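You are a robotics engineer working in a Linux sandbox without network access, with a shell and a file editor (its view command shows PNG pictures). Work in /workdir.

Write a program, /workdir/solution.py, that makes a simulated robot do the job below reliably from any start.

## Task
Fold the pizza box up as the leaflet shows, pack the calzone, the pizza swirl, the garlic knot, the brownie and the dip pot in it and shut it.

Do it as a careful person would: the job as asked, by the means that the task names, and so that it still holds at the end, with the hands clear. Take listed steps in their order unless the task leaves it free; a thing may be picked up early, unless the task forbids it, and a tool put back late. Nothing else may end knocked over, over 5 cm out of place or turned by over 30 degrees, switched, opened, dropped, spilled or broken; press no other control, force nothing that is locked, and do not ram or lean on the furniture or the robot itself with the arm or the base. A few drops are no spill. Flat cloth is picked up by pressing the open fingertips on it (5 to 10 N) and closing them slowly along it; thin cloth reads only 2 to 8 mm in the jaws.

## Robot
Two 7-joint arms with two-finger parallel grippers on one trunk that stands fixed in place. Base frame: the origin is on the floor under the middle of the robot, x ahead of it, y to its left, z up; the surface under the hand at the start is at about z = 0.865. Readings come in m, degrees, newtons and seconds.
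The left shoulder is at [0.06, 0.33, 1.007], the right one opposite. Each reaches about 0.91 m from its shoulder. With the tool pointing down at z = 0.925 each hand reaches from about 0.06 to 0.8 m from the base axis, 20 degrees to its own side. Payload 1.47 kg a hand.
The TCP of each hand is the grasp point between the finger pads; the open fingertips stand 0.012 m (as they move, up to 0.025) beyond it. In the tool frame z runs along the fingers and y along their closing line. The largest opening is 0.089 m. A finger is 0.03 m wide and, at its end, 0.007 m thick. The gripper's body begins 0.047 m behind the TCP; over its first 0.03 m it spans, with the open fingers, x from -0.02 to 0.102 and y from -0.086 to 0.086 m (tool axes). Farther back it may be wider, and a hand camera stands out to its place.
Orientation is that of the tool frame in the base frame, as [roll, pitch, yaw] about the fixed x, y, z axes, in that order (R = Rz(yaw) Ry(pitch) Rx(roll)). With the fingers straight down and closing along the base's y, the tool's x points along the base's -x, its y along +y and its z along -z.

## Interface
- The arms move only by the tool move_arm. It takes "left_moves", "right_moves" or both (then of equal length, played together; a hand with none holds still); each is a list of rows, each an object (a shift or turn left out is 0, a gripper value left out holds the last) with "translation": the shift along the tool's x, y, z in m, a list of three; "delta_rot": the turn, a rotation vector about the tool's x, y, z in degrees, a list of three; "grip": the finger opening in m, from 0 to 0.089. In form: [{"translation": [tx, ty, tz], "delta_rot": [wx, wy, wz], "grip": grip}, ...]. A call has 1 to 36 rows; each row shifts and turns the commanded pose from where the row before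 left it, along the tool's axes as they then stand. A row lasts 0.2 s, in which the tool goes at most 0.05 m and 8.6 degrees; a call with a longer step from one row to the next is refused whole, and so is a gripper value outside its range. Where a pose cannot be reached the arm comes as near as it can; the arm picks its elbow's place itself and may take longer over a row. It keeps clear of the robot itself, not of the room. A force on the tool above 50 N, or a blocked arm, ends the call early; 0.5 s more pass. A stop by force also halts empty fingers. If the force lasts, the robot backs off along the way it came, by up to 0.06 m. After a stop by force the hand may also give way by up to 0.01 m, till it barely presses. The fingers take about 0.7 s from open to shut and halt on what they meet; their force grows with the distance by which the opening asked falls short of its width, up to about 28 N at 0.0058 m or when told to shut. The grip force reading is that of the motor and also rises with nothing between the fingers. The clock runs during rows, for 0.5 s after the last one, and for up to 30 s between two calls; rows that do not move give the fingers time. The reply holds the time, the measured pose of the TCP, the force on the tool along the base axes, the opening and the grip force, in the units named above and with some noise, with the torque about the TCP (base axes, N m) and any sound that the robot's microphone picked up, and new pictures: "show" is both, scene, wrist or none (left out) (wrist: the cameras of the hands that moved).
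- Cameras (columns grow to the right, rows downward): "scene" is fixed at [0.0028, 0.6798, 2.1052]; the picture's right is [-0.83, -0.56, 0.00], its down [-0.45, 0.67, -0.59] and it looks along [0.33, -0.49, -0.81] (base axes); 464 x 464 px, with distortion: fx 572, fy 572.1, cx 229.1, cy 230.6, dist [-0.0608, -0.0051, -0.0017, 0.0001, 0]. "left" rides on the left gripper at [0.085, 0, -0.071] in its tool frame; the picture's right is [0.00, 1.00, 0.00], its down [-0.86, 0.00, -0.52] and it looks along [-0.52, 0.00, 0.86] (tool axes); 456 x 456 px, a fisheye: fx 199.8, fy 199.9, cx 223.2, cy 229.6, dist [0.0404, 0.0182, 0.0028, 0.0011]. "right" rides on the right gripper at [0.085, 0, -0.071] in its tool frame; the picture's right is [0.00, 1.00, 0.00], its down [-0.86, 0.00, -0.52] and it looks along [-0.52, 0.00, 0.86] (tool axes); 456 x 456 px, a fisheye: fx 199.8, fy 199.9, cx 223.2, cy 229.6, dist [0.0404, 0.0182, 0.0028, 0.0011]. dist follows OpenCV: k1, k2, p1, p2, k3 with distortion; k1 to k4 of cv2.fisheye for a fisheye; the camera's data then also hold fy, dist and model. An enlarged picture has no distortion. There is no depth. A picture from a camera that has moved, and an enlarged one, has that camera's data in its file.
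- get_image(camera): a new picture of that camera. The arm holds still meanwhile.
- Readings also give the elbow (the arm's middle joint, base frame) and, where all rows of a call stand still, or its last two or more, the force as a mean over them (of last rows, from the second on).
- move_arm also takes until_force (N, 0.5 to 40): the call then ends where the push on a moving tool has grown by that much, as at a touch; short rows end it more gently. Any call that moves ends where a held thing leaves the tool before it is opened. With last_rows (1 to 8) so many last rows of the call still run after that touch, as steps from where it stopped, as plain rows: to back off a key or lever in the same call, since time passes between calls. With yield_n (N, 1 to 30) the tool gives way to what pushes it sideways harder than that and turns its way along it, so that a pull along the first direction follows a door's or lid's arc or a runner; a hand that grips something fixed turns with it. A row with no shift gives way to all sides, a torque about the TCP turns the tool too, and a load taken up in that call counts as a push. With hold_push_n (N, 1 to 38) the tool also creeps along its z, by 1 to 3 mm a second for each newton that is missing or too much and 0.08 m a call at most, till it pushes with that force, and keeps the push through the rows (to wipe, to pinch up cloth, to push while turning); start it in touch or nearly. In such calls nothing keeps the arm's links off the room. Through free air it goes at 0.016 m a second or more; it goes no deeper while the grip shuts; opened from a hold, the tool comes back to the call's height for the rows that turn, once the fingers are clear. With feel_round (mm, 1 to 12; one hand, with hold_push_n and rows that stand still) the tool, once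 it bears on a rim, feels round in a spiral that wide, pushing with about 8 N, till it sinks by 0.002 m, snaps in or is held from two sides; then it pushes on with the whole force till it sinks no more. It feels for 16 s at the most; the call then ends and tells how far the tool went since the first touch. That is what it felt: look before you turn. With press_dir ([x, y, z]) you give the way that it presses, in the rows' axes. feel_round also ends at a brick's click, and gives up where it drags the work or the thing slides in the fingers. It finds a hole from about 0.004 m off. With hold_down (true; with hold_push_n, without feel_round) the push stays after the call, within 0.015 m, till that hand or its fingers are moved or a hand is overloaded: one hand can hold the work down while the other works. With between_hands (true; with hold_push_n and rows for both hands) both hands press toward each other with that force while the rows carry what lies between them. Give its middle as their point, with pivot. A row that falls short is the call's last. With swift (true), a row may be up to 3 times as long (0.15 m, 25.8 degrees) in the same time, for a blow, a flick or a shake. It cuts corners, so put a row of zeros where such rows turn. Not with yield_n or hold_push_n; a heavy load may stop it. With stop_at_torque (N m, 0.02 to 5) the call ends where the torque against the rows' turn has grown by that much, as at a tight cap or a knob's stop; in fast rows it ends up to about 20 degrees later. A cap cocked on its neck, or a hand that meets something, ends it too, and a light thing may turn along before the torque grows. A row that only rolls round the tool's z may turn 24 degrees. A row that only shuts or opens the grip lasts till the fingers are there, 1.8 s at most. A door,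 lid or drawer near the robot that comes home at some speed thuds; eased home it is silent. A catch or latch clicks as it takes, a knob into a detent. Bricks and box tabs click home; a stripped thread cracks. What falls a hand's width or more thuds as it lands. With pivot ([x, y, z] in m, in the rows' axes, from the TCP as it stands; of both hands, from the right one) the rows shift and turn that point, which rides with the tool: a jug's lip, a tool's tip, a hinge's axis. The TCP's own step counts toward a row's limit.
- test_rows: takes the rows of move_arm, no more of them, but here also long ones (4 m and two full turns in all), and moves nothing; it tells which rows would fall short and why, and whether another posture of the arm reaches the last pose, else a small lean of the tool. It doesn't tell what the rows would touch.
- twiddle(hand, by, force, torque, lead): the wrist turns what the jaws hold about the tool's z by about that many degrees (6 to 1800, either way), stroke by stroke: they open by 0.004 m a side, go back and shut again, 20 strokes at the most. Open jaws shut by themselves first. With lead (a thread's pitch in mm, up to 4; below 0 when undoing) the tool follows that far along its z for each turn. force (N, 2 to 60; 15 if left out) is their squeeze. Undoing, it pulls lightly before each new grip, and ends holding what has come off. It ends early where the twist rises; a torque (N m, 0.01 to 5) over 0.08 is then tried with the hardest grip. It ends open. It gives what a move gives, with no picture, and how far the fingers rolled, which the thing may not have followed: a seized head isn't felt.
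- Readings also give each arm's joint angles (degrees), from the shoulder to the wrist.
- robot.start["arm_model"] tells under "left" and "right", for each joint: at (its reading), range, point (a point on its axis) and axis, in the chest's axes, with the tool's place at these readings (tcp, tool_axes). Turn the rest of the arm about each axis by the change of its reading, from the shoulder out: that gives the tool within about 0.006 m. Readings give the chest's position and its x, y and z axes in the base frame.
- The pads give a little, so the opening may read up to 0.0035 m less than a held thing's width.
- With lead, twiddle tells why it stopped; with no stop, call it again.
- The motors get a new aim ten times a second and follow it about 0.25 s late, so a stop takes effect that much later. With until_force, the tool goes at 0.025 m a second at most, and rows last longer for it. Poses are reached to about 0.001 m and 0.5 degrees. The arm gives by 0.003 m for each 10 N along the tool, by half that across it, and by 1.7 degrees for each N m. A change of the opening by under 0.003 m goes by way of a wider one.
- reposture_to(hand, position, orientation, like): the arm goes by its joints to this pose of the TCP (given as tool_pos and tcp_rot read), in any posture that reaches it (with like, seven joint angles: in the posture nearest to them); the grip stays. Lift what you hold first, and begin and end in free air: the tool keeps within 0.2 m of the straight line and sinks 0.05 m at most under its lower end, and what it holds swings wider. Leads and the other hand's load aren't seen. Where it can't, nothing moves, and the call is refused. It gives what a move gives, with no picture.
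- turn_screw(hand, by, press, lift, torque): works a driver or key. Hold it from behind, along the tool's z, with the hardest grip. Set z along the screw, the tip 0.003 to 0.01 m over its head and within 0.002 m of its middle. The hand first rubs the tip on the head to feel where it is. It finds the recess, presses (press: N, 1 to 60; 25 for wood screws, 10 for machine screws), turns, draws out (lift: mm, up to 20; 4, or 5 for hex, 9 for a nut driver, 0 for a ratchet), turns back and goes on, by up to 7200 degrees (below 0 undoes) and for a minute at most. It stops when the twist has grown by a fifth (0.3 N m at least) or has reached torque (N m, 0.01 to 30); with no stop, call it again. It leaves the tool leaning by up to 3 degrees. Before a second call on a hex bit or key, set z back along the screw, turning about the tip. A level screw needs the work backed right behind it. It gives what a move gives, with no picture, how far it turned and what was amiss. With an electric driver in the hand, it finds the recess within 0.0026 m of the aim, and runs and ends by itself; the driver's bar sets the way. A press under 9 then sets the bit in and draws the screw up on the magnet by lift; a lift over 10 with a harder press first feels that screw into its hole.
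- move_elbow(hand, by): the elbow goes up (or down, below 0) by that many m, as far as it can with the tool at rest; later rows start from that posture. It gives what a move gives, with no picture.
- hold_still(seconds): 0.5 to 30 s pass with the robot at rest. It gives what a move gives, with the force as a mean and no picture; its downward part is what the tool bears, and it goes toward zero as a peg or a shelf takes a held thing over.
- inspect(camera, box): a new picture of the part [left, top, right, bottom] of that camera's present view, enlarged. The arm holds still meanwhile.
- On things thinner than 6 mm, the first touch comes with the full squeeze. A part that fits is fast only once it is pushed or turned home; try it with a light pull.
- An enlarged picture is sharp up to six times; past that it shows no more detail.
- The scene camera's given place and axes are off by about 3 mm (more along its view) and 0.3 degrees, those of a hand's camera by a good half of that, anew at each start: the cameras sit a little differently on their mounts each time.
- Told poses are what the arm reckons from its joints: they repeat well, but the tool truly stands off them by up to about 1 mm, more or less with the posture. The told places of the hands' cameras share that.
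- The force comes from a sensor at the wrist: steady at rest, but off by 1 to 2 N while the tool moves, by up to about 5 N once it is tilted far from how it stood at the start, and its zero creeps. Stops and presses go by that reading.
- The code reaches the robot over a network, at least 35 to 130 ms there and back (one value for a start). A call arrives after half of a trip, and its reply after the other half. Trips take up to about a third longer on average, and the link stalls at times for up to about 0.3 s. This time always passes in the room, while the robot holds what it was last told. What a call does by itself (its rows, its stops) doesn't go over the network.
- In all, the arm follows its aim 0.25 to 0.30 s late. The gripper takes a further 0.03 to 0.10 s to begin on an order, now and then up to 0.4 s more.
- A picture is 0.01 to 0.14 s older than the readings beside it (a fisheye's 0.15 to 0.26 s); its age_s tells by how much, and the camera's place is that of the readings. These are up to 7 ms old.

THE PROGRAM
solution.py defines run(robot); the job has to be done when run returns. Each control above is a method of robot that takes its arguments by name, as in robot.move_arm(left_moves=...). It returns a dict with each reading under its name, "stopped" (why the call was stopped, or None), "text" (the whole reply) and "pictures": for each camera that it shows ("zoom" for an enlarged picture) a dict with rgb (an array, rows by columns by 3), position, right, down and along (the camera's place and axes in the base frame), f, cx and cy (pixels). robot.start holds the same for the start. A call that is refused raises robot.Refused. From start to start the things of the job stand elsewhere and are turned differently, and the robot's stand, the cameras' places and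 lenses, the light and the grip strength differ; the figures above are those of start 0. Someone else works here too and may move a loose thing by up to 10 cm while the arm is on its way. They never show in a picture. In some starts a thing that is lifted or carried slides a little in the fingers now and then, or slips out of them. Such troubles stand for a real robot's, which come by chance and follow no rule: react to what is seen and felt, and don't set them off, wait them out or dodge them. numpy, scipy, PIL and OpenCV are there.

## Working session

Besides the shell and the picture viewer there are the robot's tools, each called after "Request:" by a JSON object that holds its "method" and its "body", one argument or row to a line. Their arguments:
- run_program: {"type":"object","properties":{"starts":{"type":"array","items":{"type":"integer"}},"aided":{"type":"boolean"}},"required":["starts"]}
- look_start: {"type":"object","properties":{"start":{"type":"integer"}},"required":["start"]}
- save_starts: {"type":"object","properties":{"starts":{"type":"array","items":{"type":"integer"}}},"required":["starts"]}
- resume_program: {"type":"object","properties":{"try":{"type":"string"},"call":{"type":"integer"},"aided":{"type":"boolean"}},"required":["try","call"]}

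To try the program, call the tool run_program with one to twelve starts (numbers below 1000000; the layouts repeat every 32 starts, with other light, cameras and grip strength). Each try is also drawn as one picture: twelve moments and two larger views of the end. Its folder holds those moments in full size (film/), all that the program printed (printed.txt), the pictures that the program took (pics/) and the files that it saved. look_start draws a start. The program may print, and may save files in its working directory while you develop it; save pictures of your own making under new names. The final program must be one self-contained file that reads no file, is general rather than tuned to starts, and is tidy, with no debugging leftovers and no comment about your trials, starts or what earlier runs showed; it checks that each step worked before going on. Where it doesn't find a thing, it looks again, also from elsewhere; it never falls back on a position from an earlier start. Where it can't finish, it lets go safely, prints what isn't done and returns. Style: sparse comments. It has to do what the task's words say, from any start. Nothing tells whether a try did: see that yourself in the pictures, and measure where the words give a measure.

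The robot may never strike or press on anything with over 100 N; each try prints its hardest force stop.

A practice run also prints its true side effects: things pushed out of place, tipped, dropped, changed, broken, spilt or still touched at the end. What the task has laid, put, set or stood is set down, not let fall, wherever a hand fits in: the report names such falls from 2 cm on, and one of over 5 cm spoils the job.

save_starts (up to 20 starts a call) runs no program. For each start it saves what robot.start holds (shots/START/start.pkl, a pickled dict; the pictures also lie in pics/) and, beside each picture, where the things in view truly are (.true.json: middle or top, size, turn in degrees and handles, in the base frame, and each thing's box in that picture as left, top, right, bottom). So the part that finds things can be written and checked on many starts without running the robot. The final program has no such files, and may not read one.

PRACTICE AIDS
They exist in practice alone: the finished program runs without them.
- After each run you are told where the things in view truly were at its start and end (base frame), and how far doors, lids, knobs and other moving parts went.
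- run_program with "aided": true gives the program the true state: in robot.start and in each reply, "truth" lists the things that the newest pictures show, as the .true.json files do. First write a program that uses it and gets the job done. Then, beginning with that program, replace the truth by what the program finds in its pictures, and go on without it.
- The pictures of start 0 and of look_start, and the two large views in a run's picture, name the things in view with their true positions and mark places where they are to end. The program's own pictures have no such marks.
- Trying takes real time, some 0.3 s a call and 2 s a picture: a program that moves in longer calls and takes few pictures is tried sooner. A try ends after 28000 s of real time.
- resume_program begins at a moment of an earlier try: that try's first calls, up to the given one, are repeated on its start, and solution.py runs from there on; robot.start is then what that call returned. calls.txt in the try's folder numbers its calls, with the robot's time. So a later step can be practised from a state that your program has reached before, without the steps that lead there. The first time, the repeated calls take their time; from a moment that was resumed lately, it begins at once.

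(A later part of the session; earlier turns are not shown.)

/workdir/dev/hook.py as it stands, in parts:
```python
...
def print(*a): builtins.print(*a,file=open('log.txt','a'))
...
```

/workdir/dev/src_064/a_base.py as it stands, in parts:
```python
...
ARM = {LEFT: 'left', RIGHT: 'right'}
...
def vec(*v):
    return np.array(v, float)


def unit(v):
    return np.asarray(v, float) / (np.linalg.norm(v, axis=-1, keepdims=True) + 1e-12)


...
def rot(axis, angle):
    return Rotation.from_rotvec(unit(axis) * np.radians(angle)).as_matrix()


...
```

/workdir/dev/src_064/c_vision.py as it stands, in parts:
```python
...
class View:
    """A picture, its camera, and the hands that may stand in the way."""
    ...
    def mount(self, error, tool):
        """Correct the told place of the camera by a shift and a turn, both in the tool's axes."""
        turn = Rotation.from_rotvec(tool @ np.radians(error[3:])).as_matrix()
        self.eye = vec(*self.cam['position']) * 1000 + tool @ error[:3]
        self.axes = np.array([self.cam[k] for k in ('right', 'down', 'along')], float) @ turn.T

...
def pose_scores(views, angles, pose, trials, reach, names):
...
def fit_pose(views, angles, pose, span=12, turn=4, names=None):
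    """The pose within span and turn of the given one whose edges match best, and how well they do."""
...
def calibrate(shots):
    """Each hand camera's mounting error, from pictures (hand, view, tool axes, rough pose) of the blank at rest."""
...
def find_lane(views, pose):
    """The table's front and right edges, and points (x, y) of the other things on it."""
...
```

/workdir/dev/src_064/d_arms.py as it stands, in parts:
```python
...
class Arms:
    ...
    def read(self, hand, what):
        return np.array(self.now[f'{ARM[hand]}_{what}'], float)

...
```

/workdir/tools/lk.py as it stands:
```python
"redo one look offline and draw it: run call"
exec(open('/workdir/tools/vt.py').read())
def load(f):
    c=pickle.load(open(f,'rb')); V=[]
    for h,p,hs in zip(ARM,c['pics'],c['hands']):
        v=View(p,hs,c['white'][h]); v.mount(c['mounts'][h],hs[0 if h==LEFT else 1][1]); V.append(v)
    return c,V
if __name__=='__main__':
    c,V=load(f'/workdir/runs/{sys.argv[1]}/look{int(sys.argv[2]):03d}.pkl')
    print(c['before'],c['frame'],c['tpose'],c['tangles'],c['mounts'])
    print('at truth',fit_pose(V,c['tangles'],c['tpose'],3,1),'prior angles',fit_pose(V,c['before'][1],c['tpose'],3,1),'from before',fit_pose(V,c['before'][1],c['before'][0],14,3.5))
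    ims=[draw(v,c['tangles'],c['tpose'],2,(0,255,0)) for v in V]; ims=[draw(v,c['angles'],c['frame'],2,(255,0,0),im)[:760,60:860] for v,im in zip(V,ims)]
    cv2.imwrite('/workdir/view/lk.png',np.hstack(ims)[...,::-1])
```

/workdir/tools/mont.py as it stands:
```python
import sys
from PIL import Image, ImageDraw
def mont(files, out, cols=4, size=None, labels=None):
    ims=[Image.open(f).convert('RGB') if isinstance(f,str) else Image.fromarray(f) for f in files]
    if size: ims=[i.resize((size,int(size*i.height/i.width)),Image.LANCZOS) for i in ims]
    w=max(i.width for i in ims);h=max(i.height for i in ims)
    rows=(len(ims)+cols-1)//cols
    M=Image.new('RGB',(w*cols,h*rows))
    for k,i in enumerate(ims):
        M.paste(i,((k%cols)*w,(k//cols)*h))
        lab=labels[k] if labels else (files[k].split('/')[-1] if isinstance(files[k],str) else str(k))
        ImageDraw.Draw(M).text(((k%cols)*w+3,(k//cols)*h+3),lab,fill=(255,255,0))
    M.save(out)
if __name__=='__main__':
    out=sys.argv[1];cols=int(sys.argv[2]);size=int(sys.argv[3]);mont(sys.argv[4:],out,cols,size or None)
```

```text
truly, at the start (base frame, m): pizza box middle [0.508, -0.215, 0.866], turned -75.0 degrees; calzone middle [0.466, 0.183, 0.888], turned 9.0 degrees; pizza box inside top [0.509, -0.214, 0.868], turned -75.0 degrees; pizza swirl middle [0.521, 0.034, 0.886], turned -81.0 degrees; garlic knot middle [0.439, 0.029, 0.888], turned -81.0 degrees; brownie middle [0.432, 0.106, 0.887], turned -81.0 degrees; dip pot middle [0.514, 0.113, 0.888], turned -81.0 degrees; pizza box left front ear middle [0.366, -0.138, 0.866], turned to -0.0 degrees (shut 90.0, open 0.0); pizza box wall top middle [0.369, -0.252, 0.866], turned to -0.0 degrees (shut 90.0, open 0.0); pizza box front wall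 middle [0.396, -0.245, 0.866], turned to -0.0 degrees (shut 90.0, open 0.0); pizza box inner wall middle [0.343, -0.259, 0.866], turned to -0.0 degrees (shut 90.0, open 0.0); pizza box left side middle [0.479, -0.108, 0.866], turned to 0.0 degrees (shut 90.0, open 0.0); pizza box right front ear middle [0.423, -0.352, 0.866], turned to -0.0 degrees (shut 90.0, open 0.0); serving board middle [0.472, 0.11, 0.871], turned -85.0 degrees; pizza box right side middle [0.536, -0.322, 0.866], turned to 0.0 degrees (shut 90.0, open 0.0); pizza box left back ear middle [0.59, -0.078, 0.866], turned to 0.0 degrees (shut 90.0, open 0.0)
truly, at the end (base frame, m): pizza box right lid wing middle [0.435, -0.259, 0.893], turned to 94.7 degrees (shut 90.0, open 0.0); pizza box left lid wing middle [0.439, -0.098, 0.893], turned to 94.2 degrees (shut 90.0, open 0.0); pizza box right side middle [0.43, -0.265, 0.891], turned to 90.5 degrees (shut 90.0, open 0.0); pizza box left side middle [0.435, -0.093, 0.891], turned to 91.4 degrees (shut 90.0, open 0.0); pizza box lid middle [0.44, -0.179, 0.912], turned to 94.2 degrees (shut 90.0, open 0.0); pizza box wall top middle [0.344, -0.177, 0.915], turned to 82.8 degrees (shut 90.0, open 0.0); pizza box back wall middle [0.525, -0.181, 0.891], turned to 87.5 degrees (shut 90.0, open 0.0); pizza box lid flap middle [0.352, -0.177, 0.89], turned to 85.5 degrees (shut 90.0, open 0.0); pizza box inner wall middle [0.348, -0.177, 0.892], turned to 96.3 degrees (shut 90.0, open 0.0); pizza box front wall middle [0.341, -0.177, 0.891], turned to 89.5 degrees (shut 90.0, open 0.0); serving board middle [0.472, 0.11, 0.871], turned -85.0 degrees; slice of bread middle [0.695, 0.19, 0.893], turned -80.0 degrees
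truly, parts that move: pizza box left front ear turns from 90 (shut) to 0 (open) degrees: -0 at the start, -68.5 to 158.1 on the way, 89.6 at the end; pizza box wall top turns from 90 (shut) to 0 (open) degrees: -0 at the start, -0 to 91.4 on the way, 82.8 at the end; pizza box front wall turns from 90 (shut) to 0 (open) degrees: -0 at the start, -0 to 90.5 on the way, 89.5 at the end; pizza box inner wall turns from 90 (shut) to 0 (open) degrees: -0 at the start, -0 to 109.6 on the way, 96.3 at the end; pizza box left side turns from 90 (shut) to 0 (open) degrees: 0 at the start, 0 to 157.7 on the way, 91.4 at the end; pizza box right front ear turns from 90 (shut) to 0 (open) degrees: -0 at the start, -69.9 to 156.3 on the way, 89.6 at the end; pizza box right side turns from 90 (shut) to 0 (open) degrees: 0 at the start, 0 to 158.1 on the way, 90.5 at the end; pizza box left back ear turns from 90 (shut) to 0 (open) degrees: 0 at the start, -68.4 to 154.2 on the way, 89.5 at the end
Not done: shut the lid

start 110: the program ran to its end; ended at 599 s after 271 calls; force stops 0; side effects: none; picture: runs/065_start110/film.png
truly, at the start (base frame, m): pizza box middle [0.527, -0.24, 0.866], turned -61.0 degrees; calzone middle [0.473, 0.202, 0.888], turned -1.0 degrees; pizza box inside top [0.529, -0.239, 0.868], turned -61.0 degrees; pizza swirl middle [0.502, 0.045, 0.886], turned -91.0 degrees; garlic knot middle [0.42, 0.054, 0.888], turned -91.0 degrees; brownie middle [0.427, 0.131, 0.887], turned -91.0 degrees; dip pot middle [0.509, 0.125, 0.888], turned -91.0 degrees; pizza box left front ear middle [0.371, -0.201, 0.866], turned to -0.0 degrees (shut 90.0, open 0.0); serving board middle [0.467, 0.128, 0.871], turned -95.0 degrees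; pizza box wall top middle [0.403, -0.31, 0.866], turned to -0.0 degrees (shut 90.0, open 0.0); pizza box inner wall middle [0.379, -0.324, 0.866], turned to 0.0 degrees (shut 90.0, open 0.0); pizza box front wall middle [0.426, -0.297, 0.866], turned to -0.0 degrees (shut 90.0, open 0.0); pizza box left side middle [0.473, -0.144, 0.866], turned to 0.0 degrees (shut 90.0, open 0.0); pizza box right front ear middle [0.479, -0.394, 0.866], turned to -0.0 degrees (shut 90.0, open 0.0); pizza box left back ear middle [0.574, -0.087, 0.866], turned to 0.0 degrees (shut 90.0, open 0.0); pizza box right side middle [0.582, -0.337, 0.866], turned to 0.0 degrees (shut 90.0, open 0.0)
truly, at the end (base frame, m): pizza box left lid wing middle [0.447, -0.098, 0.892], turned to 93.0 degrees (shut 90.0, open 0.0); pizza box right lid wing middle [0.445, -0.26, 0.892], turned to 94.6 degrees (shut 90.0, open 0.0); pizza box left side middle [0.443, -0.093, 0.891], turned to 90.1 degrees (shut 90.0, open 0.0); pizza box right side middle [0.441, -0.266, 0.891], turned to 89.9 degrees (shut 90.0, open 0.0); pizza box lid middle [0.449, -0.179, 0.911], turned to 94.7 degrees (shut 90.0, open 0.0); pizza box wall top middle [0.353, -0.178, 0.915], turned to 83.8 degrees (shut 90.0, open 0.0); pizza box back wall middle [0.534, -0.18, 0.891], turned to 87.5 degrees (shut 90.0, open 0.0); pizza box inner wall middle [0.357, -0.178, 0.892], turned to 95.3 degrees (shut 90.0, open 0.0); pizza box front wall middle [0.35, -0.178, 0.891], turned to 89.4 degrees (shut 90.0, open 0.0); serving board middle [0.467, 0.128, 0.871], turned -95.0 degrees; slice of bread middle [0.695, 0.19, 0.893], turned -80.0 degrees
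truly, parts that move: pizza box left front ear turns from 90 (shut) to 0 (open) degrees: -0 at the start, -67.8 to 156.3 on the way, 89.6 at the end; pizza box wall top turns from 90 (shut) to 0 (open) degrees: -0 at the start, -0 to 92.4 on the way, 83.8 at the end; pizza box inner wall turns from 90 (shut) to 0 (open) degrees: 0 at the start, 0 to 109.1 on the way, 95.3 at the end; pizza box front wall turns from 90 (shut) to 0 (open) degrees: -0 at the start, -0 to 90.5 on the way, 89.4 at the end; pizza box left side turns from 90 (shut) to 0 (open) degrees: 0 at the start, 0 to 157.5 on the way, 90.1 at the end; pizza box right front ear turns from 90 (shut) to 0 (open) degrees: -0 at the start, -70.4 to 155.5 on the way, 89.6 at the end; pizza box left back ear turns from 90 (shut) to 0 (open) degrees: 0 at the start, -67.7 to 153.6 on the way, 89.4 at the end; pizza box right side turns from 90 (shut) to 0 (open) degrees: 0 at the start, 0 to 158.3 on the way, 89.9 at the end
The box is folded, packed and shut.

start 111: the program ran to its end; ended at 688 s after 299 calls; force stops 0; side effects: none; picture: runs/065_start111/film.png
truly, at the start (base frame, m): pizza box middle [0.443, -0.168, 0.866], turned -102.0 degrees; calzone middle [0.436, 0.175, 0.888], turned -4.0 degrees; pizza box inside top [0.444, -0.169, 0.868], turned -102.0 degrees; pizza swirl middle [0.457, 0.017, 0.886], turned -94.0 degrees; garlic knot middle [0.376, 0.03, 0.888], turned -94.0 degrees; brownie middle [0.386, 0.108, 0.887], turned -94.0 degrees; dip pot middle [0.468, 0.097, 0.888], turned -94.0 degrees; serving board middle [0.426, 0.102, 0.871], turned -98.0 degrees; pizza box front wall middle [0.329, -0.145, 0.866], turned to -0.0 degrees (shut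 90.0, open 0.0); pizza box wall top middle [0.303, -0.139, 0.866], turned to -0.0 degrees (shut 90.0, open 0.0); pizza box inner wall middle [0.276, -0.133, 0.866], turned to -0.0 degrees (shut 90.0, open 0.0); pizza box right front ear middle [0.305, -0.252, 0.866], turned to -0.0 degrees (shut 90.0, open 0.0); pizza box left front ear middle [0.35, -0.036, 0.866], turned to -0.0 degrees (shut 90.0, open 0.0); pizza box right side middle [0.42, -0.277, 0.866], turned to 0.0 degrees (shut 90.0, open 0.0); pizza box left side middle [0.465, -0.06, 0.866], turned to 0.0 degrees (shut 90.0, open 0.0); pizza box back wall middle [0.556, -0.192, 0.866], turned to -0.0 degrees (shut 90.0, open 0.0)
truly, at the end (base frame, m): pizza box right lid wing middle [0.431, -0.255, 0.893], turned to 95.2 degrees (shut 90.0, open 0.0); pizza box left lid wing middle [0.438, -0.094, 0.893], turned to 92.7 degrees (shut 90.0, open 0.0); pizza box right side middle [0.426, -0.261, 0.891], turned to 90.0 degrees (shut 90.0, open 0.0); pizza box left side middle [0.434, -0.088, 0.891], turned to 89.9 degrees (shut 90.0, open 0.0); pizza box lid middle [0.437, -0.175, 0.912], turned to 94.2 degrees (shut 90.0, open 0.0); pizza box wall top middle [0.342, -0.17, 0.915], turned to 83.4 degrees (shut 90.0, open 0.0); pizza box back wall middle [0.523, -0.179, 0.891], turned to 87.5 degrees (shut 90.0, open 0.0); pizza box lid flap middle [0.35, -0.171, 0.89], turned to 85.5 degrees (shut 90.0, open 0.0); pizza box inner wall middle [0.345, -0.171, 0.892], turned to 95.7 degrees (shut 90.0, open 0.0); pizza box front wall middle [0.338, -0.17, 0.891], turned to 89.4 degrees (shut 90.0, open 0.0); serving board middle [0.426, 0.102, 0.871], turned -98.0 degrees; slice of bread middle [0.645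, 0.14, 0.893], turned -80.0 degrees; wooden board middle [0.735, 0.12, 0.876], turned -2.0 degrees; bread roll middle [0.795, 0.11, 0.91]
truly, parts that move: pizza box front wall turns from 90 (shut) to 0 (open) degrees: -0 at the start, -0 to 90.5 on the way, 89.4 at the end; pizza box wall top turns from 90 (shut) to 0 (open) degrees: -0 at the start, -0 to 92.4 on the way, 83.4 at the end; pizza box inner wall turns from 90 (shut) to 0 (open) degrees: -0 at the start, -0 to 110.1 on the way, 95.7 at the end; pizza box right front ear turns from 90 (shut) to 0 (open) degrees: -0 at the start, -71.2 to 155.2 on the way, 89.6 at the end; pizza box left front ear turns from 90 (shut) to 0 (open) degrees: -0 at the start, -67.1 to 155.2 on the way, 89.6 at the end; pizza box right side turns from 90 (shut) to 0 (open) degrees: 0 at the start, 0 to 158.5 on the way, 90 at the end; pizza box left side turns from 90 (shut) to 0 (open) degrees: 0 at the start, 0 to 157.4 on the way, 89.9 at the end; pizza box back wall turns from 90 (shut) to 0 (open) degrees: -0 at the start, -0.2 to 90.5 on the way, 87.5 at the end
Not done: shut the lid
```

```bash
cd /workdir; cat tools/lk3.py; cat tools/vt.py | head -40; ls runs/065_start104 runs/065_start104/pics | head -120 | tr '\n' ' '; tail -42 runs/065_start104/calls.txt | cut -c1-150
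```

```text
"replay saved looks of given steps through the present Job.look"
exec(open('/workdir/tools/lk.py').read().split("if __name__")[0])
for f in ('d_arms','e_job'): exec(open(f'/workdir/src/{f}.py').read())
import multiprocessing as mp,re,types
cv2.setNumThreads(1)
def one(a):
    f,step=a; c,V=load(f)
    if c['tpose'] is None: return None
    j=Job.__new__(Job); j.arms=types.SimpleNamespace(frame=c['before'][0]); j.angles=dict(c['before'][1]); j.stand_back=lambda *a:None; j.view=lambda h:V[h==RIGHT]
    j.roll_front=j.shut_lid=lambda:None; j.arms.clicks=0; j.robot=types.SimpleNamespace(Refused=KeyError)
    ms=[]; old=j.look; j.look=lambda *a,**k: ms.append(old(*a,**k))
    try:
        if step==7: j.fold_front()
        elif step==18: j.close_box()
        else: j.look(*c['hinges'])
    except Failed: ms.append(0)
    names={7:['front','rim','inner'],18:['back','lid','flap']}.get(step,[h[0] for h in c['hinges']])
    return f[14:],step,ms[0],np.abs(j.arms.frame-c['tpose']),np.abs(c['frame']-c['tpose']),[(n,j.angles[n],c['tangles'].get(n,np.nan)) for n in names]
if __name__=='__main__':
    F=[]
    for d in sorted(glob.glob(f'/workdir/runs/{sys.argv[1]}*/log.txt')):
        cur=-1
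        for l in open(d):
            if l.startswith('== '): cur=int(l.split()[1])
            if l.startswith('LOOK') and cur in eval(sys.argv[2]): F.append((d[:-7]+f'look{int(l.split()[1]):03d}.pkl',cur))
    with mp.Pool(2) as p: R=[r for r in p.map(one,F) if r]
    for s in eval(sys.argv[2]):
        Q=[r for r in R if r[1]==s]; print(s,len(Q),'m',min(r[2] for r in Q),'err',np.max([r[3] for r in Q],0),'was',np.max([r[4] for r in Q],0))
        for r in Q:
            if r[3].max()>3.2 or any(abs(a-b)>12 for _,a,b in r[5]): print('  ',*r)
import sys,pickle,time,json,glob
sys.path.insert(0,'/workdir/tools')
from mont import mont
import numpy as np
np.set_printoptions(precision=2,suppress=True,linewidth=200)
for f in sorted(glob.glob('/workdir/src/[a-c]_*.py')): exec(compile(open(f).read(),f,'exec'))
def hands_of(r):
    return [(vec(*r[a+'_tool_pos'])*1000,Rotation.from_euler('xyz',r[a+'_tcp_rot'],degrees=True).as_matrix(),r[a+'_finger_gap']*1000) for a in ('left','right')]
def truth(i):
    T={}
    for c in ['scene','left','right']:
        for t in json.load(open(f'/workdir/shots/{i}/pics/000_{c}.true.json'))['things']: T[t['name']]=t
    return T
def tpose(b): return vec(b['centre'][0]*1000,b['centre'][1]*1000,(b['yaw']+180)%180-90)
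def draw(view,angles,pose,k=2,col=(255,0,0),im=None):
    if im is None: im=cv2.resize(view.rgb.astype(np.uint8),None,fx=k,fy=k,interpolation=cv2.INTER_CUBIC)
    p,_=visible_edges(angles,to_local(pose,view.eye)); p=to_world(pose,p); ok=view.sees(p[:,2])
    for q,o in zip(view.project(p),ok):
        for u in q[::2]: cv2.circle(im,tuple(int(round(x)) for x in (u+.5)*k-.5),1,col if o else (0,0,255),-1)
    return im
runs/065_start104: calls.txt film film.png pics printed.txt solution.py  runs/065_start104/pics: 000_left.json 000_left.png 000_right.json 000_right.png 000_scene.json 000_scene.png 001_left.json 001_left.png 002_right.json 002_right.png 007_left.json 007_left.png 008_right.json 008_right.png 023_left.json 023_left.png 024_right.json 024_right.png 033_left.json 033_left.png 034_right.json 034_right.png 049_left.json 049_left.png 050_right.json 050_right.png 067_left.json 067_left.png 068_right.json 068_right.png 083_left.json 083_left.png 084_right.json 084_right.png 092_left.json 092_left.png 093_right.json 093_right.png 097_left.json 097_left.png 098_right.json 098_right.png 115_left.json 115_left.png 116_right.json 116_right.png 129_left.json 129_left.png 130_right.json 130_right.png 143_left.json 143_left.png 144_right.json 144_right.png 151_left.json 151_left.png 152_right.json 152_right.png 168_left.json 168_left.png 169_right.json 169_right.png 173_left.json 173_left.png 176_left.json 176_left.png 178_left.json 178_left.png 192_left.json 192_left.png 193_left.json 193_left.png 195_left.json 195_left.png 198_left.json 198_left.png 200_left.json 200_left.png 208_left.json 208_left.png 210_left.json 210_left.png 142 399.0 s get_image
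143 400.4 s move_arm
144 400.5 s get_image
145 401.8 s move_arm
146 404.0 s move_arm
147 405.1 s move_arm
148 406.2 s hold_still
149 407.2 s hold_still
150 408.4 s move_arm
151 411.8 s move_arm
152 412.8 s hold_still
153 413.8 s hold_still
154 416.3 s move_arm
155 418.7 s move_arm
156 421.4 s move_arm
157 421.5 s get_image
158 421.7 s get_image
159 424.9 s move_arm
160 425.0 s get_image
161 426.3 s move_arm
162 428.3 s move_arm
163 428.3 s get_image
164 430.4 s move_arm
165 430.4 s get_image
166 432.6 s move_arm
167 434.6 s move_arm
168 435.5 s move_arm
169 436.5 s move_arm
170 437.6 s reposture_to
171 438.8 s move_arm
172 438.8 s get_image
173 440.3 s move_arm
174 440.3 s get_image
175 441.7 s move_arm
176 443.6 s move_arm
177 444.6 s move_arm
178 445.7 s hold_still
179 446.7 s hold_still
180 447.7 s move_arm
181 448.7 s hold_still
182 449.8 s hold_still
183 450.5 s move_arm
```

View /workdir/runs/065_start104/film.png

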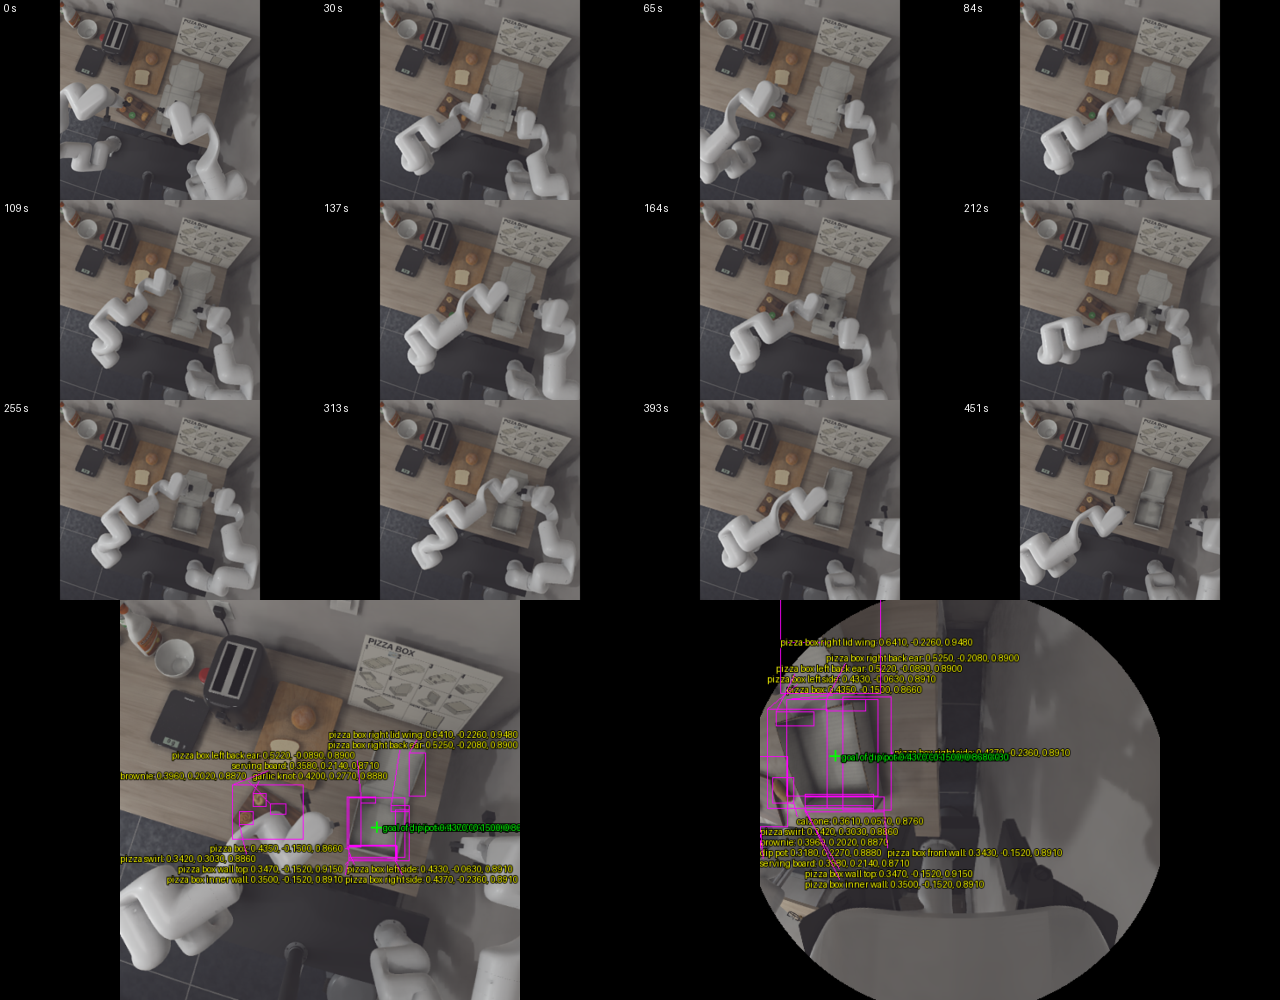

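```bash
cd /workdir && cat tools/mont.py | head -20; cat runs/065_start104/pics/176_left.json | head -c 900; echo; head -5 runs/065_start104/calls.txt; sed -n 134,143p runs/065_start104/calls.txt; python3 - <<'E'
import cv2,numpy as np
ims=[]
for n in (173,176,178,192,193,195,198,200,208,210):
    im=cv2.imread(f'runs/065_start104/pics/{n}_left.png'); im=np.clip(im*1.5,0,255).astype(np.uint8); im=cv2.resize(im[40:400,48:408],(300,300)); cv2.putText(im,str(n),(5,20),0,.7,(0,255,255),2); ims.append(im)
cv2.imwrite('view/a.png',np.vstack([np.hstack(ims[:5]),np.hstack(ims[5:])]))
E
```

```text
import sys
from PIL import Image, ImageDraw
def mont(files, out, cols=4, size=None, labels=None):
    ims=[Image.open(f).convert('RGB') if isinstance(f,str) else Image.fromarray(f) for f in files]
    if size: ims=[i.resize((size,int(size*i.height/i.width)),Image.LANCZOS) for i in ims]
    w=max(i.width for i in ims);h=max(i.height for i in ims)
    rows=(len(ims)+cols-1)//cols
    M=Image.new('RGB',(w*cols,h*rows))
    for k,i in enumerate(ims):
        M.paste(i,((k%cols)*w,(k//cols)*h))
        lab=labels[k] if labels else (files[k].split('/')[-1] if isinstance(files[k],str) else str(k))
        ImageDraw.Draw(M).text(((k%cols)*w+3,(k//cols)*h+3),lab,fill=(255,255,0))
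    M.save(out)
if __name__=='__main__':
    out=sys.argv[1];cols=int(sys.argv[2]);size=int(sys.argv[3]);mont(sys.argv[4:],out,cols,size or None)
{"position": [0.335, 0.1442, 1.0599], "right": [-0.2051, -0.9787, -0.0025], "down": [-0.8349, 0.1737, 0.5223], "along": [-0.5108, 0.1091, -0.8528], "f": 199.8, "cx": 223.2, "cy": 229.6, "fy": 199.9, "dist": [0.0404, 0.0182, 0.0028, 0.0011], "model": "fisheye", "age_s": 0.176}
1 0.1 s get_image
2 0.1 s get_image
3 12.8 s move_arm
4 14.0 s move_arm
5 15.2 s reposture_to
134 388.2 s move_arm
135 388.2 s get_image
136 388.3 s get_image
137 392.9 s move_arm
138 396.1 s move_arm
139 396.1 s get_image
140 397.5 s move_arm
141 399.0 s move_arm
142 399.0 s get_image
143 400.4 s move_arm
```

View /workdir/view/a.png

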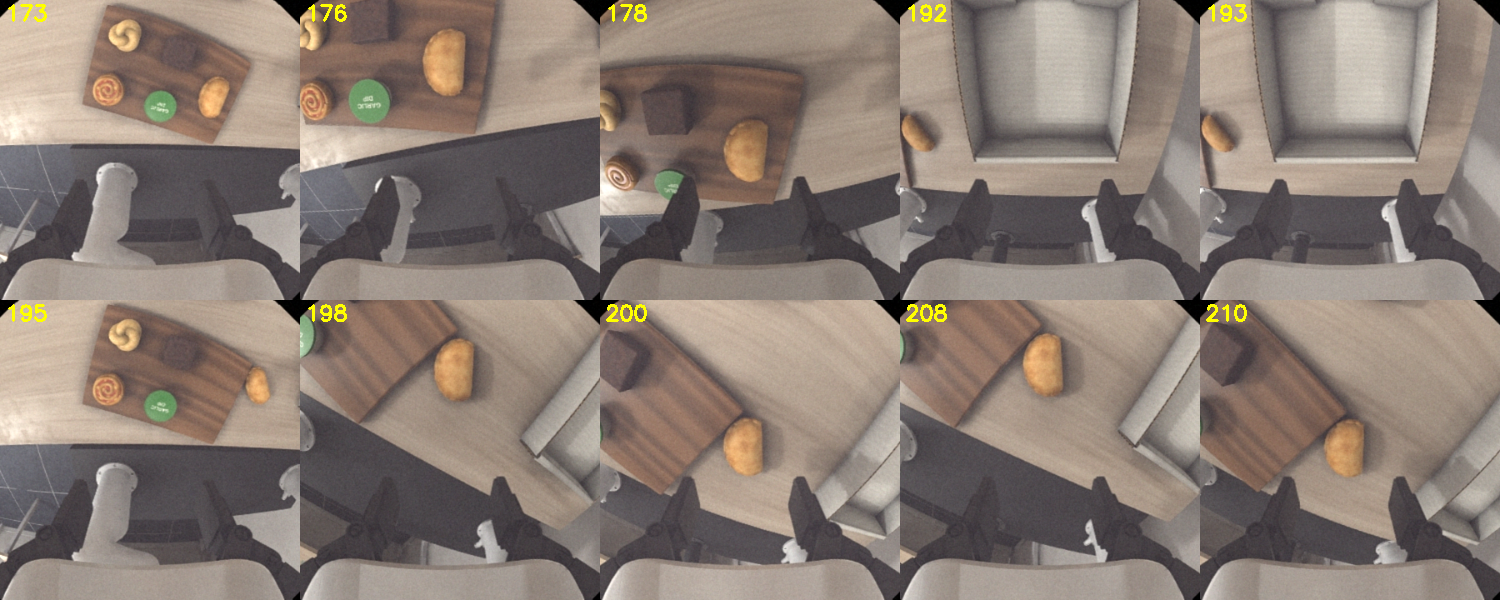

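```bash
cd /workdir && cat > tools/un.py <<'E'
"rebuild the state of an unaided run from its pictures"
exec(open('/workdir/tools/vt.py').read())
import cv2,os
cv2.setNumThreads(1)
def pic(f):
    c=json.load(open(f[:-4]+'.json')); c['rgb']=cv2.imread(f)[...,::-1].copy(); return c
def tool_of(c):
    r,d,a=(vec(*c[k]) for k in ('right','down','along'))
    R=np.c_[unit(-.856*d-.517*a),r,unit(-.517*d+.856*a)]
    return vec(*c['position'])*1000-R@(85,0,-71),R
def pairs(d):
    F=sorted(glob.glob(d+'/pics/*.png')); n=lambda f:int(os.path.basename(f)[:3])
    return [(a,b) for a,b in zip(F,F[1:]) if a.endswith('left.png') and b.endswith('right.png') and n(b)==n(a)+1]
def views(pair,white,gap=0,mounts=None):
    P=[pic(f) for f in pair]; H=[(*tool_of(p),gap) for p in P]; V=[View(p,H,white[h]) for p,h in zip(P,ARM)]
    if mounts:
        for v,h,t in zip(V,ARM,H): v.mount(mounts[h],t[1])
    return V,H
def state(d):
    f=d+'/state.pkl'
    if os.path.exists(f): return pickle.load(open(f,'rb'))
    white={h:View(pic(f'{d}/pics/000_{a}.png')).white for h,a in ARM.items()}; P=pairs(d)
    V,H=views(P[0],white,89); frame=fit_pose(V[1:],{},vec(480,-180,0),200,45)[0]
    shots=[(h,v,t[1],fit_pose([v],{},frame)[0]) for h,v,t in zip(ARM,V,H)]
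    V,H=views(P[1],white); frame=fit_pose(V,{},frame,14,3.5)[0]
    shots+=[(h,v,t[1],fit_pose([v],{},frame)[0]) for h,v,t in zip(ARM,V,H)]
    frame,mounts=calibrate(shots); fe,re_,things=find_lane([s[1] for s in shots],frame)
    S=dict(frame=frame,white=white,mounts=mounts,front_edge=fe,right_edge=re_,things=things); pickle.dump(S,open(f,'wb')); return S
def rough(H):
    a,b=H[0][0],H[1][0]; yaw=np.degrees(np.arctan2(b[0]-a[0],a[1]-b[1])); m=(a+b)/2-rot(Z,yaw)@(20,0,0)
    return vec(m[0],m[1],yaw)
E
cat > /tmp/a.py <<'E'
exec(open('/workdir/tools/un.py').read())
import multiprocessing as mp
A={'left side':90,'right side':90,'front':89,'rim':84,'inner':95,'left wing':94,'right wing':94,**{f'{s} {e} ear':89 for s in ARM.values() for e in ('front','back')}}
def one(d):
    S=state(d); out=[d[-3:]]; P=[p for p in pairs(d) if int(os.path.basename(p[0])[:3])>250]
    for p in P[:1]+P[-1:]:
        V,H=views(p,S['white'],0,S['mounts']); f=rough(H); out.append(os.path.basename(p[0])[:3])
        for flap in (86,60):
            a={**A,'back':88,'lid':92,'flap':flap}; pose=fit_pose(V,a,f,14,3.5)[0]; out.append(f'{flap}:{fit_pose(V,a,pose,3,1)[1]:.2f}')
    return out
with mp.Pool(2) as p:
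    for r in p.map(one,sorted(glob.glob('/workdir/runs/065_*'))): print(*r)
E
time python3 /tmp/a.py; grep -h "^LOOK" runs/062*/log.txt | awk '{print $2}' | wc -l; for d in runs/062*; do grep "^LOOK" $d/log.txt | tail -1 | cut -c1-60; done
```

```text
100 314 86:0.72 60:0.74 350 86:0.72 60:0.73
101 303 86:0.67 60:0.69 340 86:0.68 60:0.69
102 301 86:0.73 60:0.75 338 86:0.71 60:0.72
103 367 86:0.71 60:0.70 367 86:0.71 60:0.70
104
105 306 86:0.69 60:0.70 343 86:0.68 60:0.69
106 311 86:0.71 60:0.73 349 86:0.68 60:0.69
107 300 86:0.71 60:0.74 338 86:0.72 60:0.73
108 313 86:0.75 60:0.76 332 86:0.76 60:0.76
109 300 86:0.76 60:0.77 337 86:0.75 60:0.75
110 309 86:0.76 60:0.75 309 86:0.76 60:0.75
111 302 86:0.72 60:0.73 340 86:0.70 60:0.71
163
LOOK 272 [ 431.5 -153.4   -0.7] m0.77 err [ 0.5 -0.4  0.3] 
LOOK 277 [ 430.2 -177.2   -2. ] m0.72 err [ 1.2  0.8 -1. ] 
LOOK 254 [ 431.7 -176.2   -2.3] m0.73 err [-0.3 -0.2 -0.3] 
LOOK 263 [ 463.5 -102.3   -1.4] m0.73 err [ 0.5  0.7 -0.4] 
LOOK 262 [ 432.9 -175.4   -1.4] m0.73 err [ 0.9  0.6 -0.4] 
LOOK 136 [ 440.3 -147.2    1.8] m0.42 err [ 8.3  2.8 -0.2] b
LOOK 263 [475.7 -95.8  -0.9] m0.76 err [0.7 1.2 0.1] 
LOOK 283 [ 430.2 -179.8   -0.4] m0.71 err [0.2 1.2 0.6] 
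LOOK 262 [ 437.4 -190.3   -3.2] m0.69 err [-0.6 -0.3 -0.2] 
LOOK 267 [ 437.2 -175.8   -1.1] m0.76 err [ 0.2  0.2 -0.1] 
LOOK 267 [ 429.2 -180.1    1. ] m0.73 err [-0.8  0.9 -0. ] 
LOOK 275 [ 434.8 -185.1   -1.9] m0.69 err [ 1.8 -0.1  0.1] 
real	0m50.745s
user	1m32.965s
sys	0m1.179s
```

```bash
cd /workdir && cat tools/lk.py | head -20; for d in runs/06[34]*; do echo $d; grep -A400 "^== 18" $d/log.txt | grep "^LOOK\|^== \|CHECK" | cut -c1-110; done; python3 - <<'E'
import glob,pickle
for f in sorted(glob.glob('/workdir/runs/0[3-6]*/look*.pkl')):
    if int(f[-7:-4])>170 or f[14:17] in('063','064'):
        c=pickle.load(open(f,'rb')); t=c['tangles']
        if t.get('back',0)>45 and t.get('lid',0)<90: print(f[14:],{k:round(t.get(k,-99)) for k in ('back','lid','flap')})
E
```

```text
"redo one look offline and draw it: run call"
exec(open('/workdir/tools/vt.py').read())
def load(f):
    c=pickle.load(open(f,'rb')); V=[]
    for h,p,hs in zip(ARM,c['pics'],c['hands']):
        v=View(p,hs,c['white'][h]); v.mount(c['mounts'][h],hs[0 if h==LEFT else 1][1]); V.append(v)
    return c,V
if __name__=='__main__':
    c,V=load(f'/workdir/runs/{sys.argv[1]}/look{int(sys.argv[2]):03d}.pkl')
    print(c['before'],c['frame'],c['tpose'],c['tangles'],c['mounts'])
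    print('at truth',fit_pose(V,c['tangles'],c['tpose'],3,1),'prior angles',fit_pose(V,c['before'][1],c['tpose'],3,1),'from before',fit_pose(V,c['before'][1],c['before'][0],14,3.5))
    ims=[draw(v,c['tangles'],c['tpose'],2,(0,255,0)) for v in V]; ims=[draw(v,c['angles'],c['frame'],2,(255,0,0),im)[:760,60:860] for v,im in zip(V,ims)]
    cv2.imwrite('/workdir/view/lk.png',np.hstack(ims)[...,::-1])
runs/063_start76
== 18 shut the lid
LOOK 12 [ 377.5 -229.4  -32.3] m0.45 err [-2.5 -3.4 -2.3] 
runs/064_start76
== 18 shut the lid
LOOK 13 [ 486.5 -264.6  -13.7] m0.59 err [ 0.5  0.4 -0.7] 
LOOK 16 [ 485.7 -265.   -13.4] m0.62 err [-0.3  0.  -0.4] lid2/-1
   CHECK FAILED
== 18 shut the lid
LOOK 35 [ 481.  -262.8  -14.2] m0.59 err [-0.  -0.8 -0.2] 
LOOK 38 [ 480.6 -262.4  -14.7] m0.61 err [-0.4 -0.4 -0.7] lid35/33
   CHECK FAILED
== 18 shut the lid
LOOK 58 [ 472.3 -263.7  -17.8] m0.59 err [0.3 0.3 0.2] 
LOOK 61 [ 472.3 -263.7  -17.9] m0.58 err [0.3 0.3 0.1] lid90/55
   CHECK FAILED
063_start76/look012.pkl {'back': 61, 'lid': 3, 'flap': 50}
064_start76/look035.pkl {'back': 87, 'lid': 33, 'flap': 18}
064_start76/look038.pkl {'back': 87, 'lid': 33, 'flap': 18}
064_start76/look058.pkl {'back': 79, 'lid': 55, 'flap': -4}
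064_start76/look061.pkl {'back': 79, 'lid': 55, 'flap': -4}
```

```bash
cd /workdir && for d in runs/062_start7[0-4] runs/062_start6[5-7] runs/064*; do grep -A400 "^== 18" $d/log.txt | grep -B4 "^LOOK" | grep "^#" | grep " L(.* R(" | cut -c1-130 | sed -n '1p;5p'; done; cat > /tmp/a.py <<'E'
exec(open('/workdir/tools/un.py').read())
exec(open('/workdir/tools/lk.py').read().split("if __name__")[0])
import multiprocessing as mp
A={'left side':90,'right side':90,'front':89,'rim':84,'inner':95,'left wing':94,'right wing':94,**{f'{s} {e} ear':89 for s in ARM.values() for e in ('front','back')}}
def one(d):
    if d.endswith('pkl'):
        c,V=load(d); f=c['before'][0]
    else:
        S=state(d); P=[p for p in pairs(d) if int(os.path.basename(p[0])[:3])>250]
        if not P: return []
        V,H=views(P[0],S['white'],0,S['mounts']); f=rough(H)
    a={**A,'back':88,'lid':94,'flap':86}; pose=fit_pose(V,a,f,14,3.5)[0]
    if fit_pose(V,a,pose,3,1)[1]<.42: pose=fit_pose(V,a,f,130,32)[0]
    pose,m=fit_pose(V,a,pose,3,1)
    sc=lambda a,n: pose_scores(V,a,pose,pose[None],1,n)[0]
    W=('left wing','right wing')
    best=max((sc({**a,'back':b,'lid':l,'flap':50},W),b,l) for b in (30,60,80,88) for l in range(0,85,4))
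    return [d[14:34],f'{m:.2f}',*[f'{n[0][:5]} {sc(a,n):.2f}' for n in (('flap',),W,('flap',*W),('rim','inner'),('left side','right side'))],np.round(best,2)]
D=sorted(glob.glob('/workdir/runs/065_*'))+[sorted(glob.glob(d+'/look*.pkl'))[-1] for d in sorted(glob.glob('/workdir/runs/062_*')) if not d.endswith('71')]+['/workdir/runs/063_start76/look012.pkl']+[f'/workdir/runs/064_start76/look0{n}.pkl' for n in (13,35,58)]
with mp.Pool(2) as p:
    for r in p.map(one,D): print(*r)
E
time python3 /tmp/a.py
```

```text
#258 t599 L(7,107,200)a(249,-1,5)F(0,0,0)g0 R(21,-115,200)a(-269,0,-4)F(0,1,0)g0 wt84 lid94 box(-2,1,-2)
#258 t574 L(-146,20,117)a(1,-10,20)F(0,-1,-1)g0 R(28,-30,50)a(-179,0,-12)F(0,-1,3)g0 bw88 lid94 fl86 box(-3,0,-2)
#279 t644 L(8,108,199)a(250,-1,5)F(0,0,0)g0 R(20,-115,199)a(-268,0,-4)F(1,0,0)g0 lid94 box(-2,-1,-3)
#268 t606 L(7,107,201)a(250,-1,5)F(0,0,0)g0 R(20,-115,199)a(-268,0,-4)F(0,0,0)g0 wt84 lid94 box(-5,1,-3)
#273 t619 L(7,106,200)a(249,-1,5)F(-1,0,0)g0 R(20,-115,200)a(-269,0,-4)F(-1,-1,0)g0 lid94 box(-5,-2,-1)
#10 t536 L(21,115,200)a(269,-3,7)F(0,0,0)g0 R(21,-115,200)a(-271,0,-4)F(0,0,0)g0 wt81 bw32 lid-1 box(-13,-16,-12)
#33 t604 L(21,115,199)a(257,-6,11)F(0,0,0)g0 R(21,-116,200)a(-283,-1,-4)F(0,0,0)g0 wt82 lid33 fl18 box(-5,3,-1)
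065_start100 0.74 flap 0.67 left  0.90 flap 0.88 rim 0.84 left  0.68 [ 0.39 88.   20.  ]
065_start101 0.67 flap 0.61 left  0.86 flap 0.84 rim 0.70 left  0.63 [ 0.38 88.   20.  ]
065_start102 0.73 flap 0.00 left  0.88 flap 0.88 rim 0.74 left  0.71 [ 0.36 88.   20.  ]
065_start103 0.73 flap 0.00 left  0.90 flap 0.90 rim 0.71 left  0.73 [ 0.38 88.   20.  ]

065_start105 0.67 flap 0.00 left  0.77 flap 0.71 rim 0.73 left  0.64 [ 0.4 88.  20. ]
065_start106 0.73 flap 0.00 left  0.88 flap 0.88 rim 0.65 left  0.75 [ 0.36 88.   20.  ]
065_start107 0.71 flap 0.54 left  0.87 flap 0.85 rim 0.72 left  0.67 [ 0.32 88.   52.  ]
065_start108 0.75 flap 0.00 left  0.85 flap 0.85 rim 0.76 left  0.73 [ 0.34 80.   60.  ]
065_start109 0.77 flap 0.00 left  0.87 flap 0.87 rim 0.80 left  0.75 [ 0.34 88.   52.  ]
065_start110 0.78 flap 0.44 left  0.90 flap 0.87 rim 0.79 left  0.76 [ 0.38 88.   52.  ]
065_start111 0.74 flap 0.00 left  0.92 flap 0.92 rim 0.73 left  0.72 [ 0.39 88.   20.  ]
062_start65/look272. 0.74 flap 0.46 left  0.88 flap 0.85 rim 0.83 left  0.69 [ 0.36 80.   60.  ]
062_start66/look277. 0.76 flap 0.67 left  0.93 flap 0.91 rim 0.73 left  0.74 [ 0.4 88.  20. ]
062_start68/look254. 0.74 flap 0.17 left  0.84 flap 0.80 rim 0.81 left  0.72 [ 0.36 80.   60.  ]
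062_start69/look263. 0.76 flap 0.56 left  0.93 flap 0.90 rim 0.71 left  0.76 [ 0.38 88.   52.  ]
062_start70/look262. 0.73 flap 0.10 left  0.78 flap 0.75 rim 0.73 left  0.72 [ 0.36 88.   20.  ]
062_start73/look263. 0.76 flap 0.62 left  0.90 flap 0.88 rim 0.76 left  0.75 [ 0.35 88.   52.  ]
062_start74/look283. 0.68 flap 0.00 left  0.84 flap 0.84 rim 0.70 left  0.65 [ 0.33 88.   52.  ]
062_start75/look262. 0.68 flap 0.59 left  0.86 flap 0.84 rim 0.72 left  0.62 [ 0.36 88.   52.  ]
062_start77/look267. 0.75 flap 0.49 left  0.88 flap 0.85 rim 0.84 left  0.72 [ 0.38 88.   52.  ]
062_start79/look267. 0.76 flap 0.15 left  0.92 flap 0.87 rim 0.69 left  0.78 [ 0.39 88.   52.  ]
062_start80/look275. 0.71 flap 0.24 left  0.86 flap 0.82 rim 0.76 left  0.68 [ 0.37 88.   52.  ]
063_start76/look012. 0.46 flap 0.00 left  0.69 flap 0.69 rim 0.41 left  0.42 [ 0.34 88.   84.  ]
064_start76/look013. 0.42 flap 0.00 left  0.47 flap 0.47 rim 0.50 left  0.41 [ 0.3 88.  76. ]
064_start76/look035. 0.63 flap 0.00 left  0.72 flap 0.72 rim 0.79 left  0.64 [ 0.42 30.   48.  ]
064_start76/look058. 0.62 flap 0.00 left  0.74 flap 0.74 rim 0.80 left  0.63 [ 0.35 60.   44.  ]
real	0m13.649s
user	0m25.917s
sys	0m0.754s
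```

```bash
cd /workdir && cat > /tmp/b.py <<'E'
exec(open('/workdir/tools/un.py').read())
exec(open('/workdir/tools/lk.py').read().split("if __name__")[0])
rows=[]
for f in ['062_start65/look272','062_start75/look262','064_start76/look035','064_start76/look058']:
    c,V=load(f'/workdir/runs/{f}.pkl'); 
    rows.append(np.vstack([cv2.resize(v.rgb[40:380,60:400].astype(np.uint8),(300,300)) for v in V]))
cv2.imwrite('/workdir/view/a.png',np.hstack(rows)[...,::-1])
E
python3 /tmp/b.py; for d in runs/062_start{65,66,68,69,70,73,75,77} runs/064*; do grep -A400 "^== 18" $d/log.txt | grep " L(.* R(.*,\(49\|5[0-5]\))a" | tail -1 | cut -c1-130; done
```

```text
#266 t596 L(-144,19,118)a(2,-11,20)F(0,0,0)g0 R(28,-30,50)a(-178,0,-12)F(0,0,2)g0 wt84 bw88 lid94 fl86 box(-5,1,-3)
#271 t608 L(-146,19,118)a(1,-10,20)F(0,0,0)g0 R(26,-30,50)a(-180,0,-12)F(-1,0,2)g0 bw88 lid94 fl86 box(-5,-2,-1)
#249 t570 L(-145,20,118)a(0,-10,20)F(0,-1,-1)g0 R(28,-30,49)a(-180,0,-12)F(-1,-1,3)g0 bw88 lid95 fl85 box(-3,0,-2)
#257 t581 L(-145,19,117)a(1,-10,20)F(0,0,0)g0 R(28,-30,50)a(-180,0,-12)F(-1,0,4)g0 wt82 bw88 lid94 fl86 box(-3,1,-2)
#256 t588 L(-145,19,118)a(1,-10,20)F(0,-1,0)g0 R(27,-30,50)a(-179,0,-12)F(-2,1,3)g0 wt84 bw88 lid94 fl85 box(-2,1,-2)
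#258 t574 L(-146,20,117)a(1,-10,20)F(0,-1,-1)g0 R(28,-30,50)a(-179,0,-12)F(0,-1,3)g0 bw88 lid94 fl86 box(-3,0,-2)
#256 t559 L(-144,20,118)a(-2,-9,20)F(0,0,-1)g0 R(28,-30,49)a(-181,0,-12)F(-1,0,2)g0 wt82 bw88 lid95 fl85 box(0,0,-2)
#261 t569 L(-146,19,117)a(0,-10,20)F(0,1,0)g0 R(28,-31,50)a(-180,0,-12)F(-1,0,2)g0 bw88 lid94 fl86 box(-1,0,-1)
#53 t666 L(-145,19,117)a(-15,-5,22)F(-1,0,0)g0 R(29,-30,52)a(-194,-3,-12)F(0,-1,5)g0 wt82 bw90 lid89 fl-5 box(-9,-2,-3)
```

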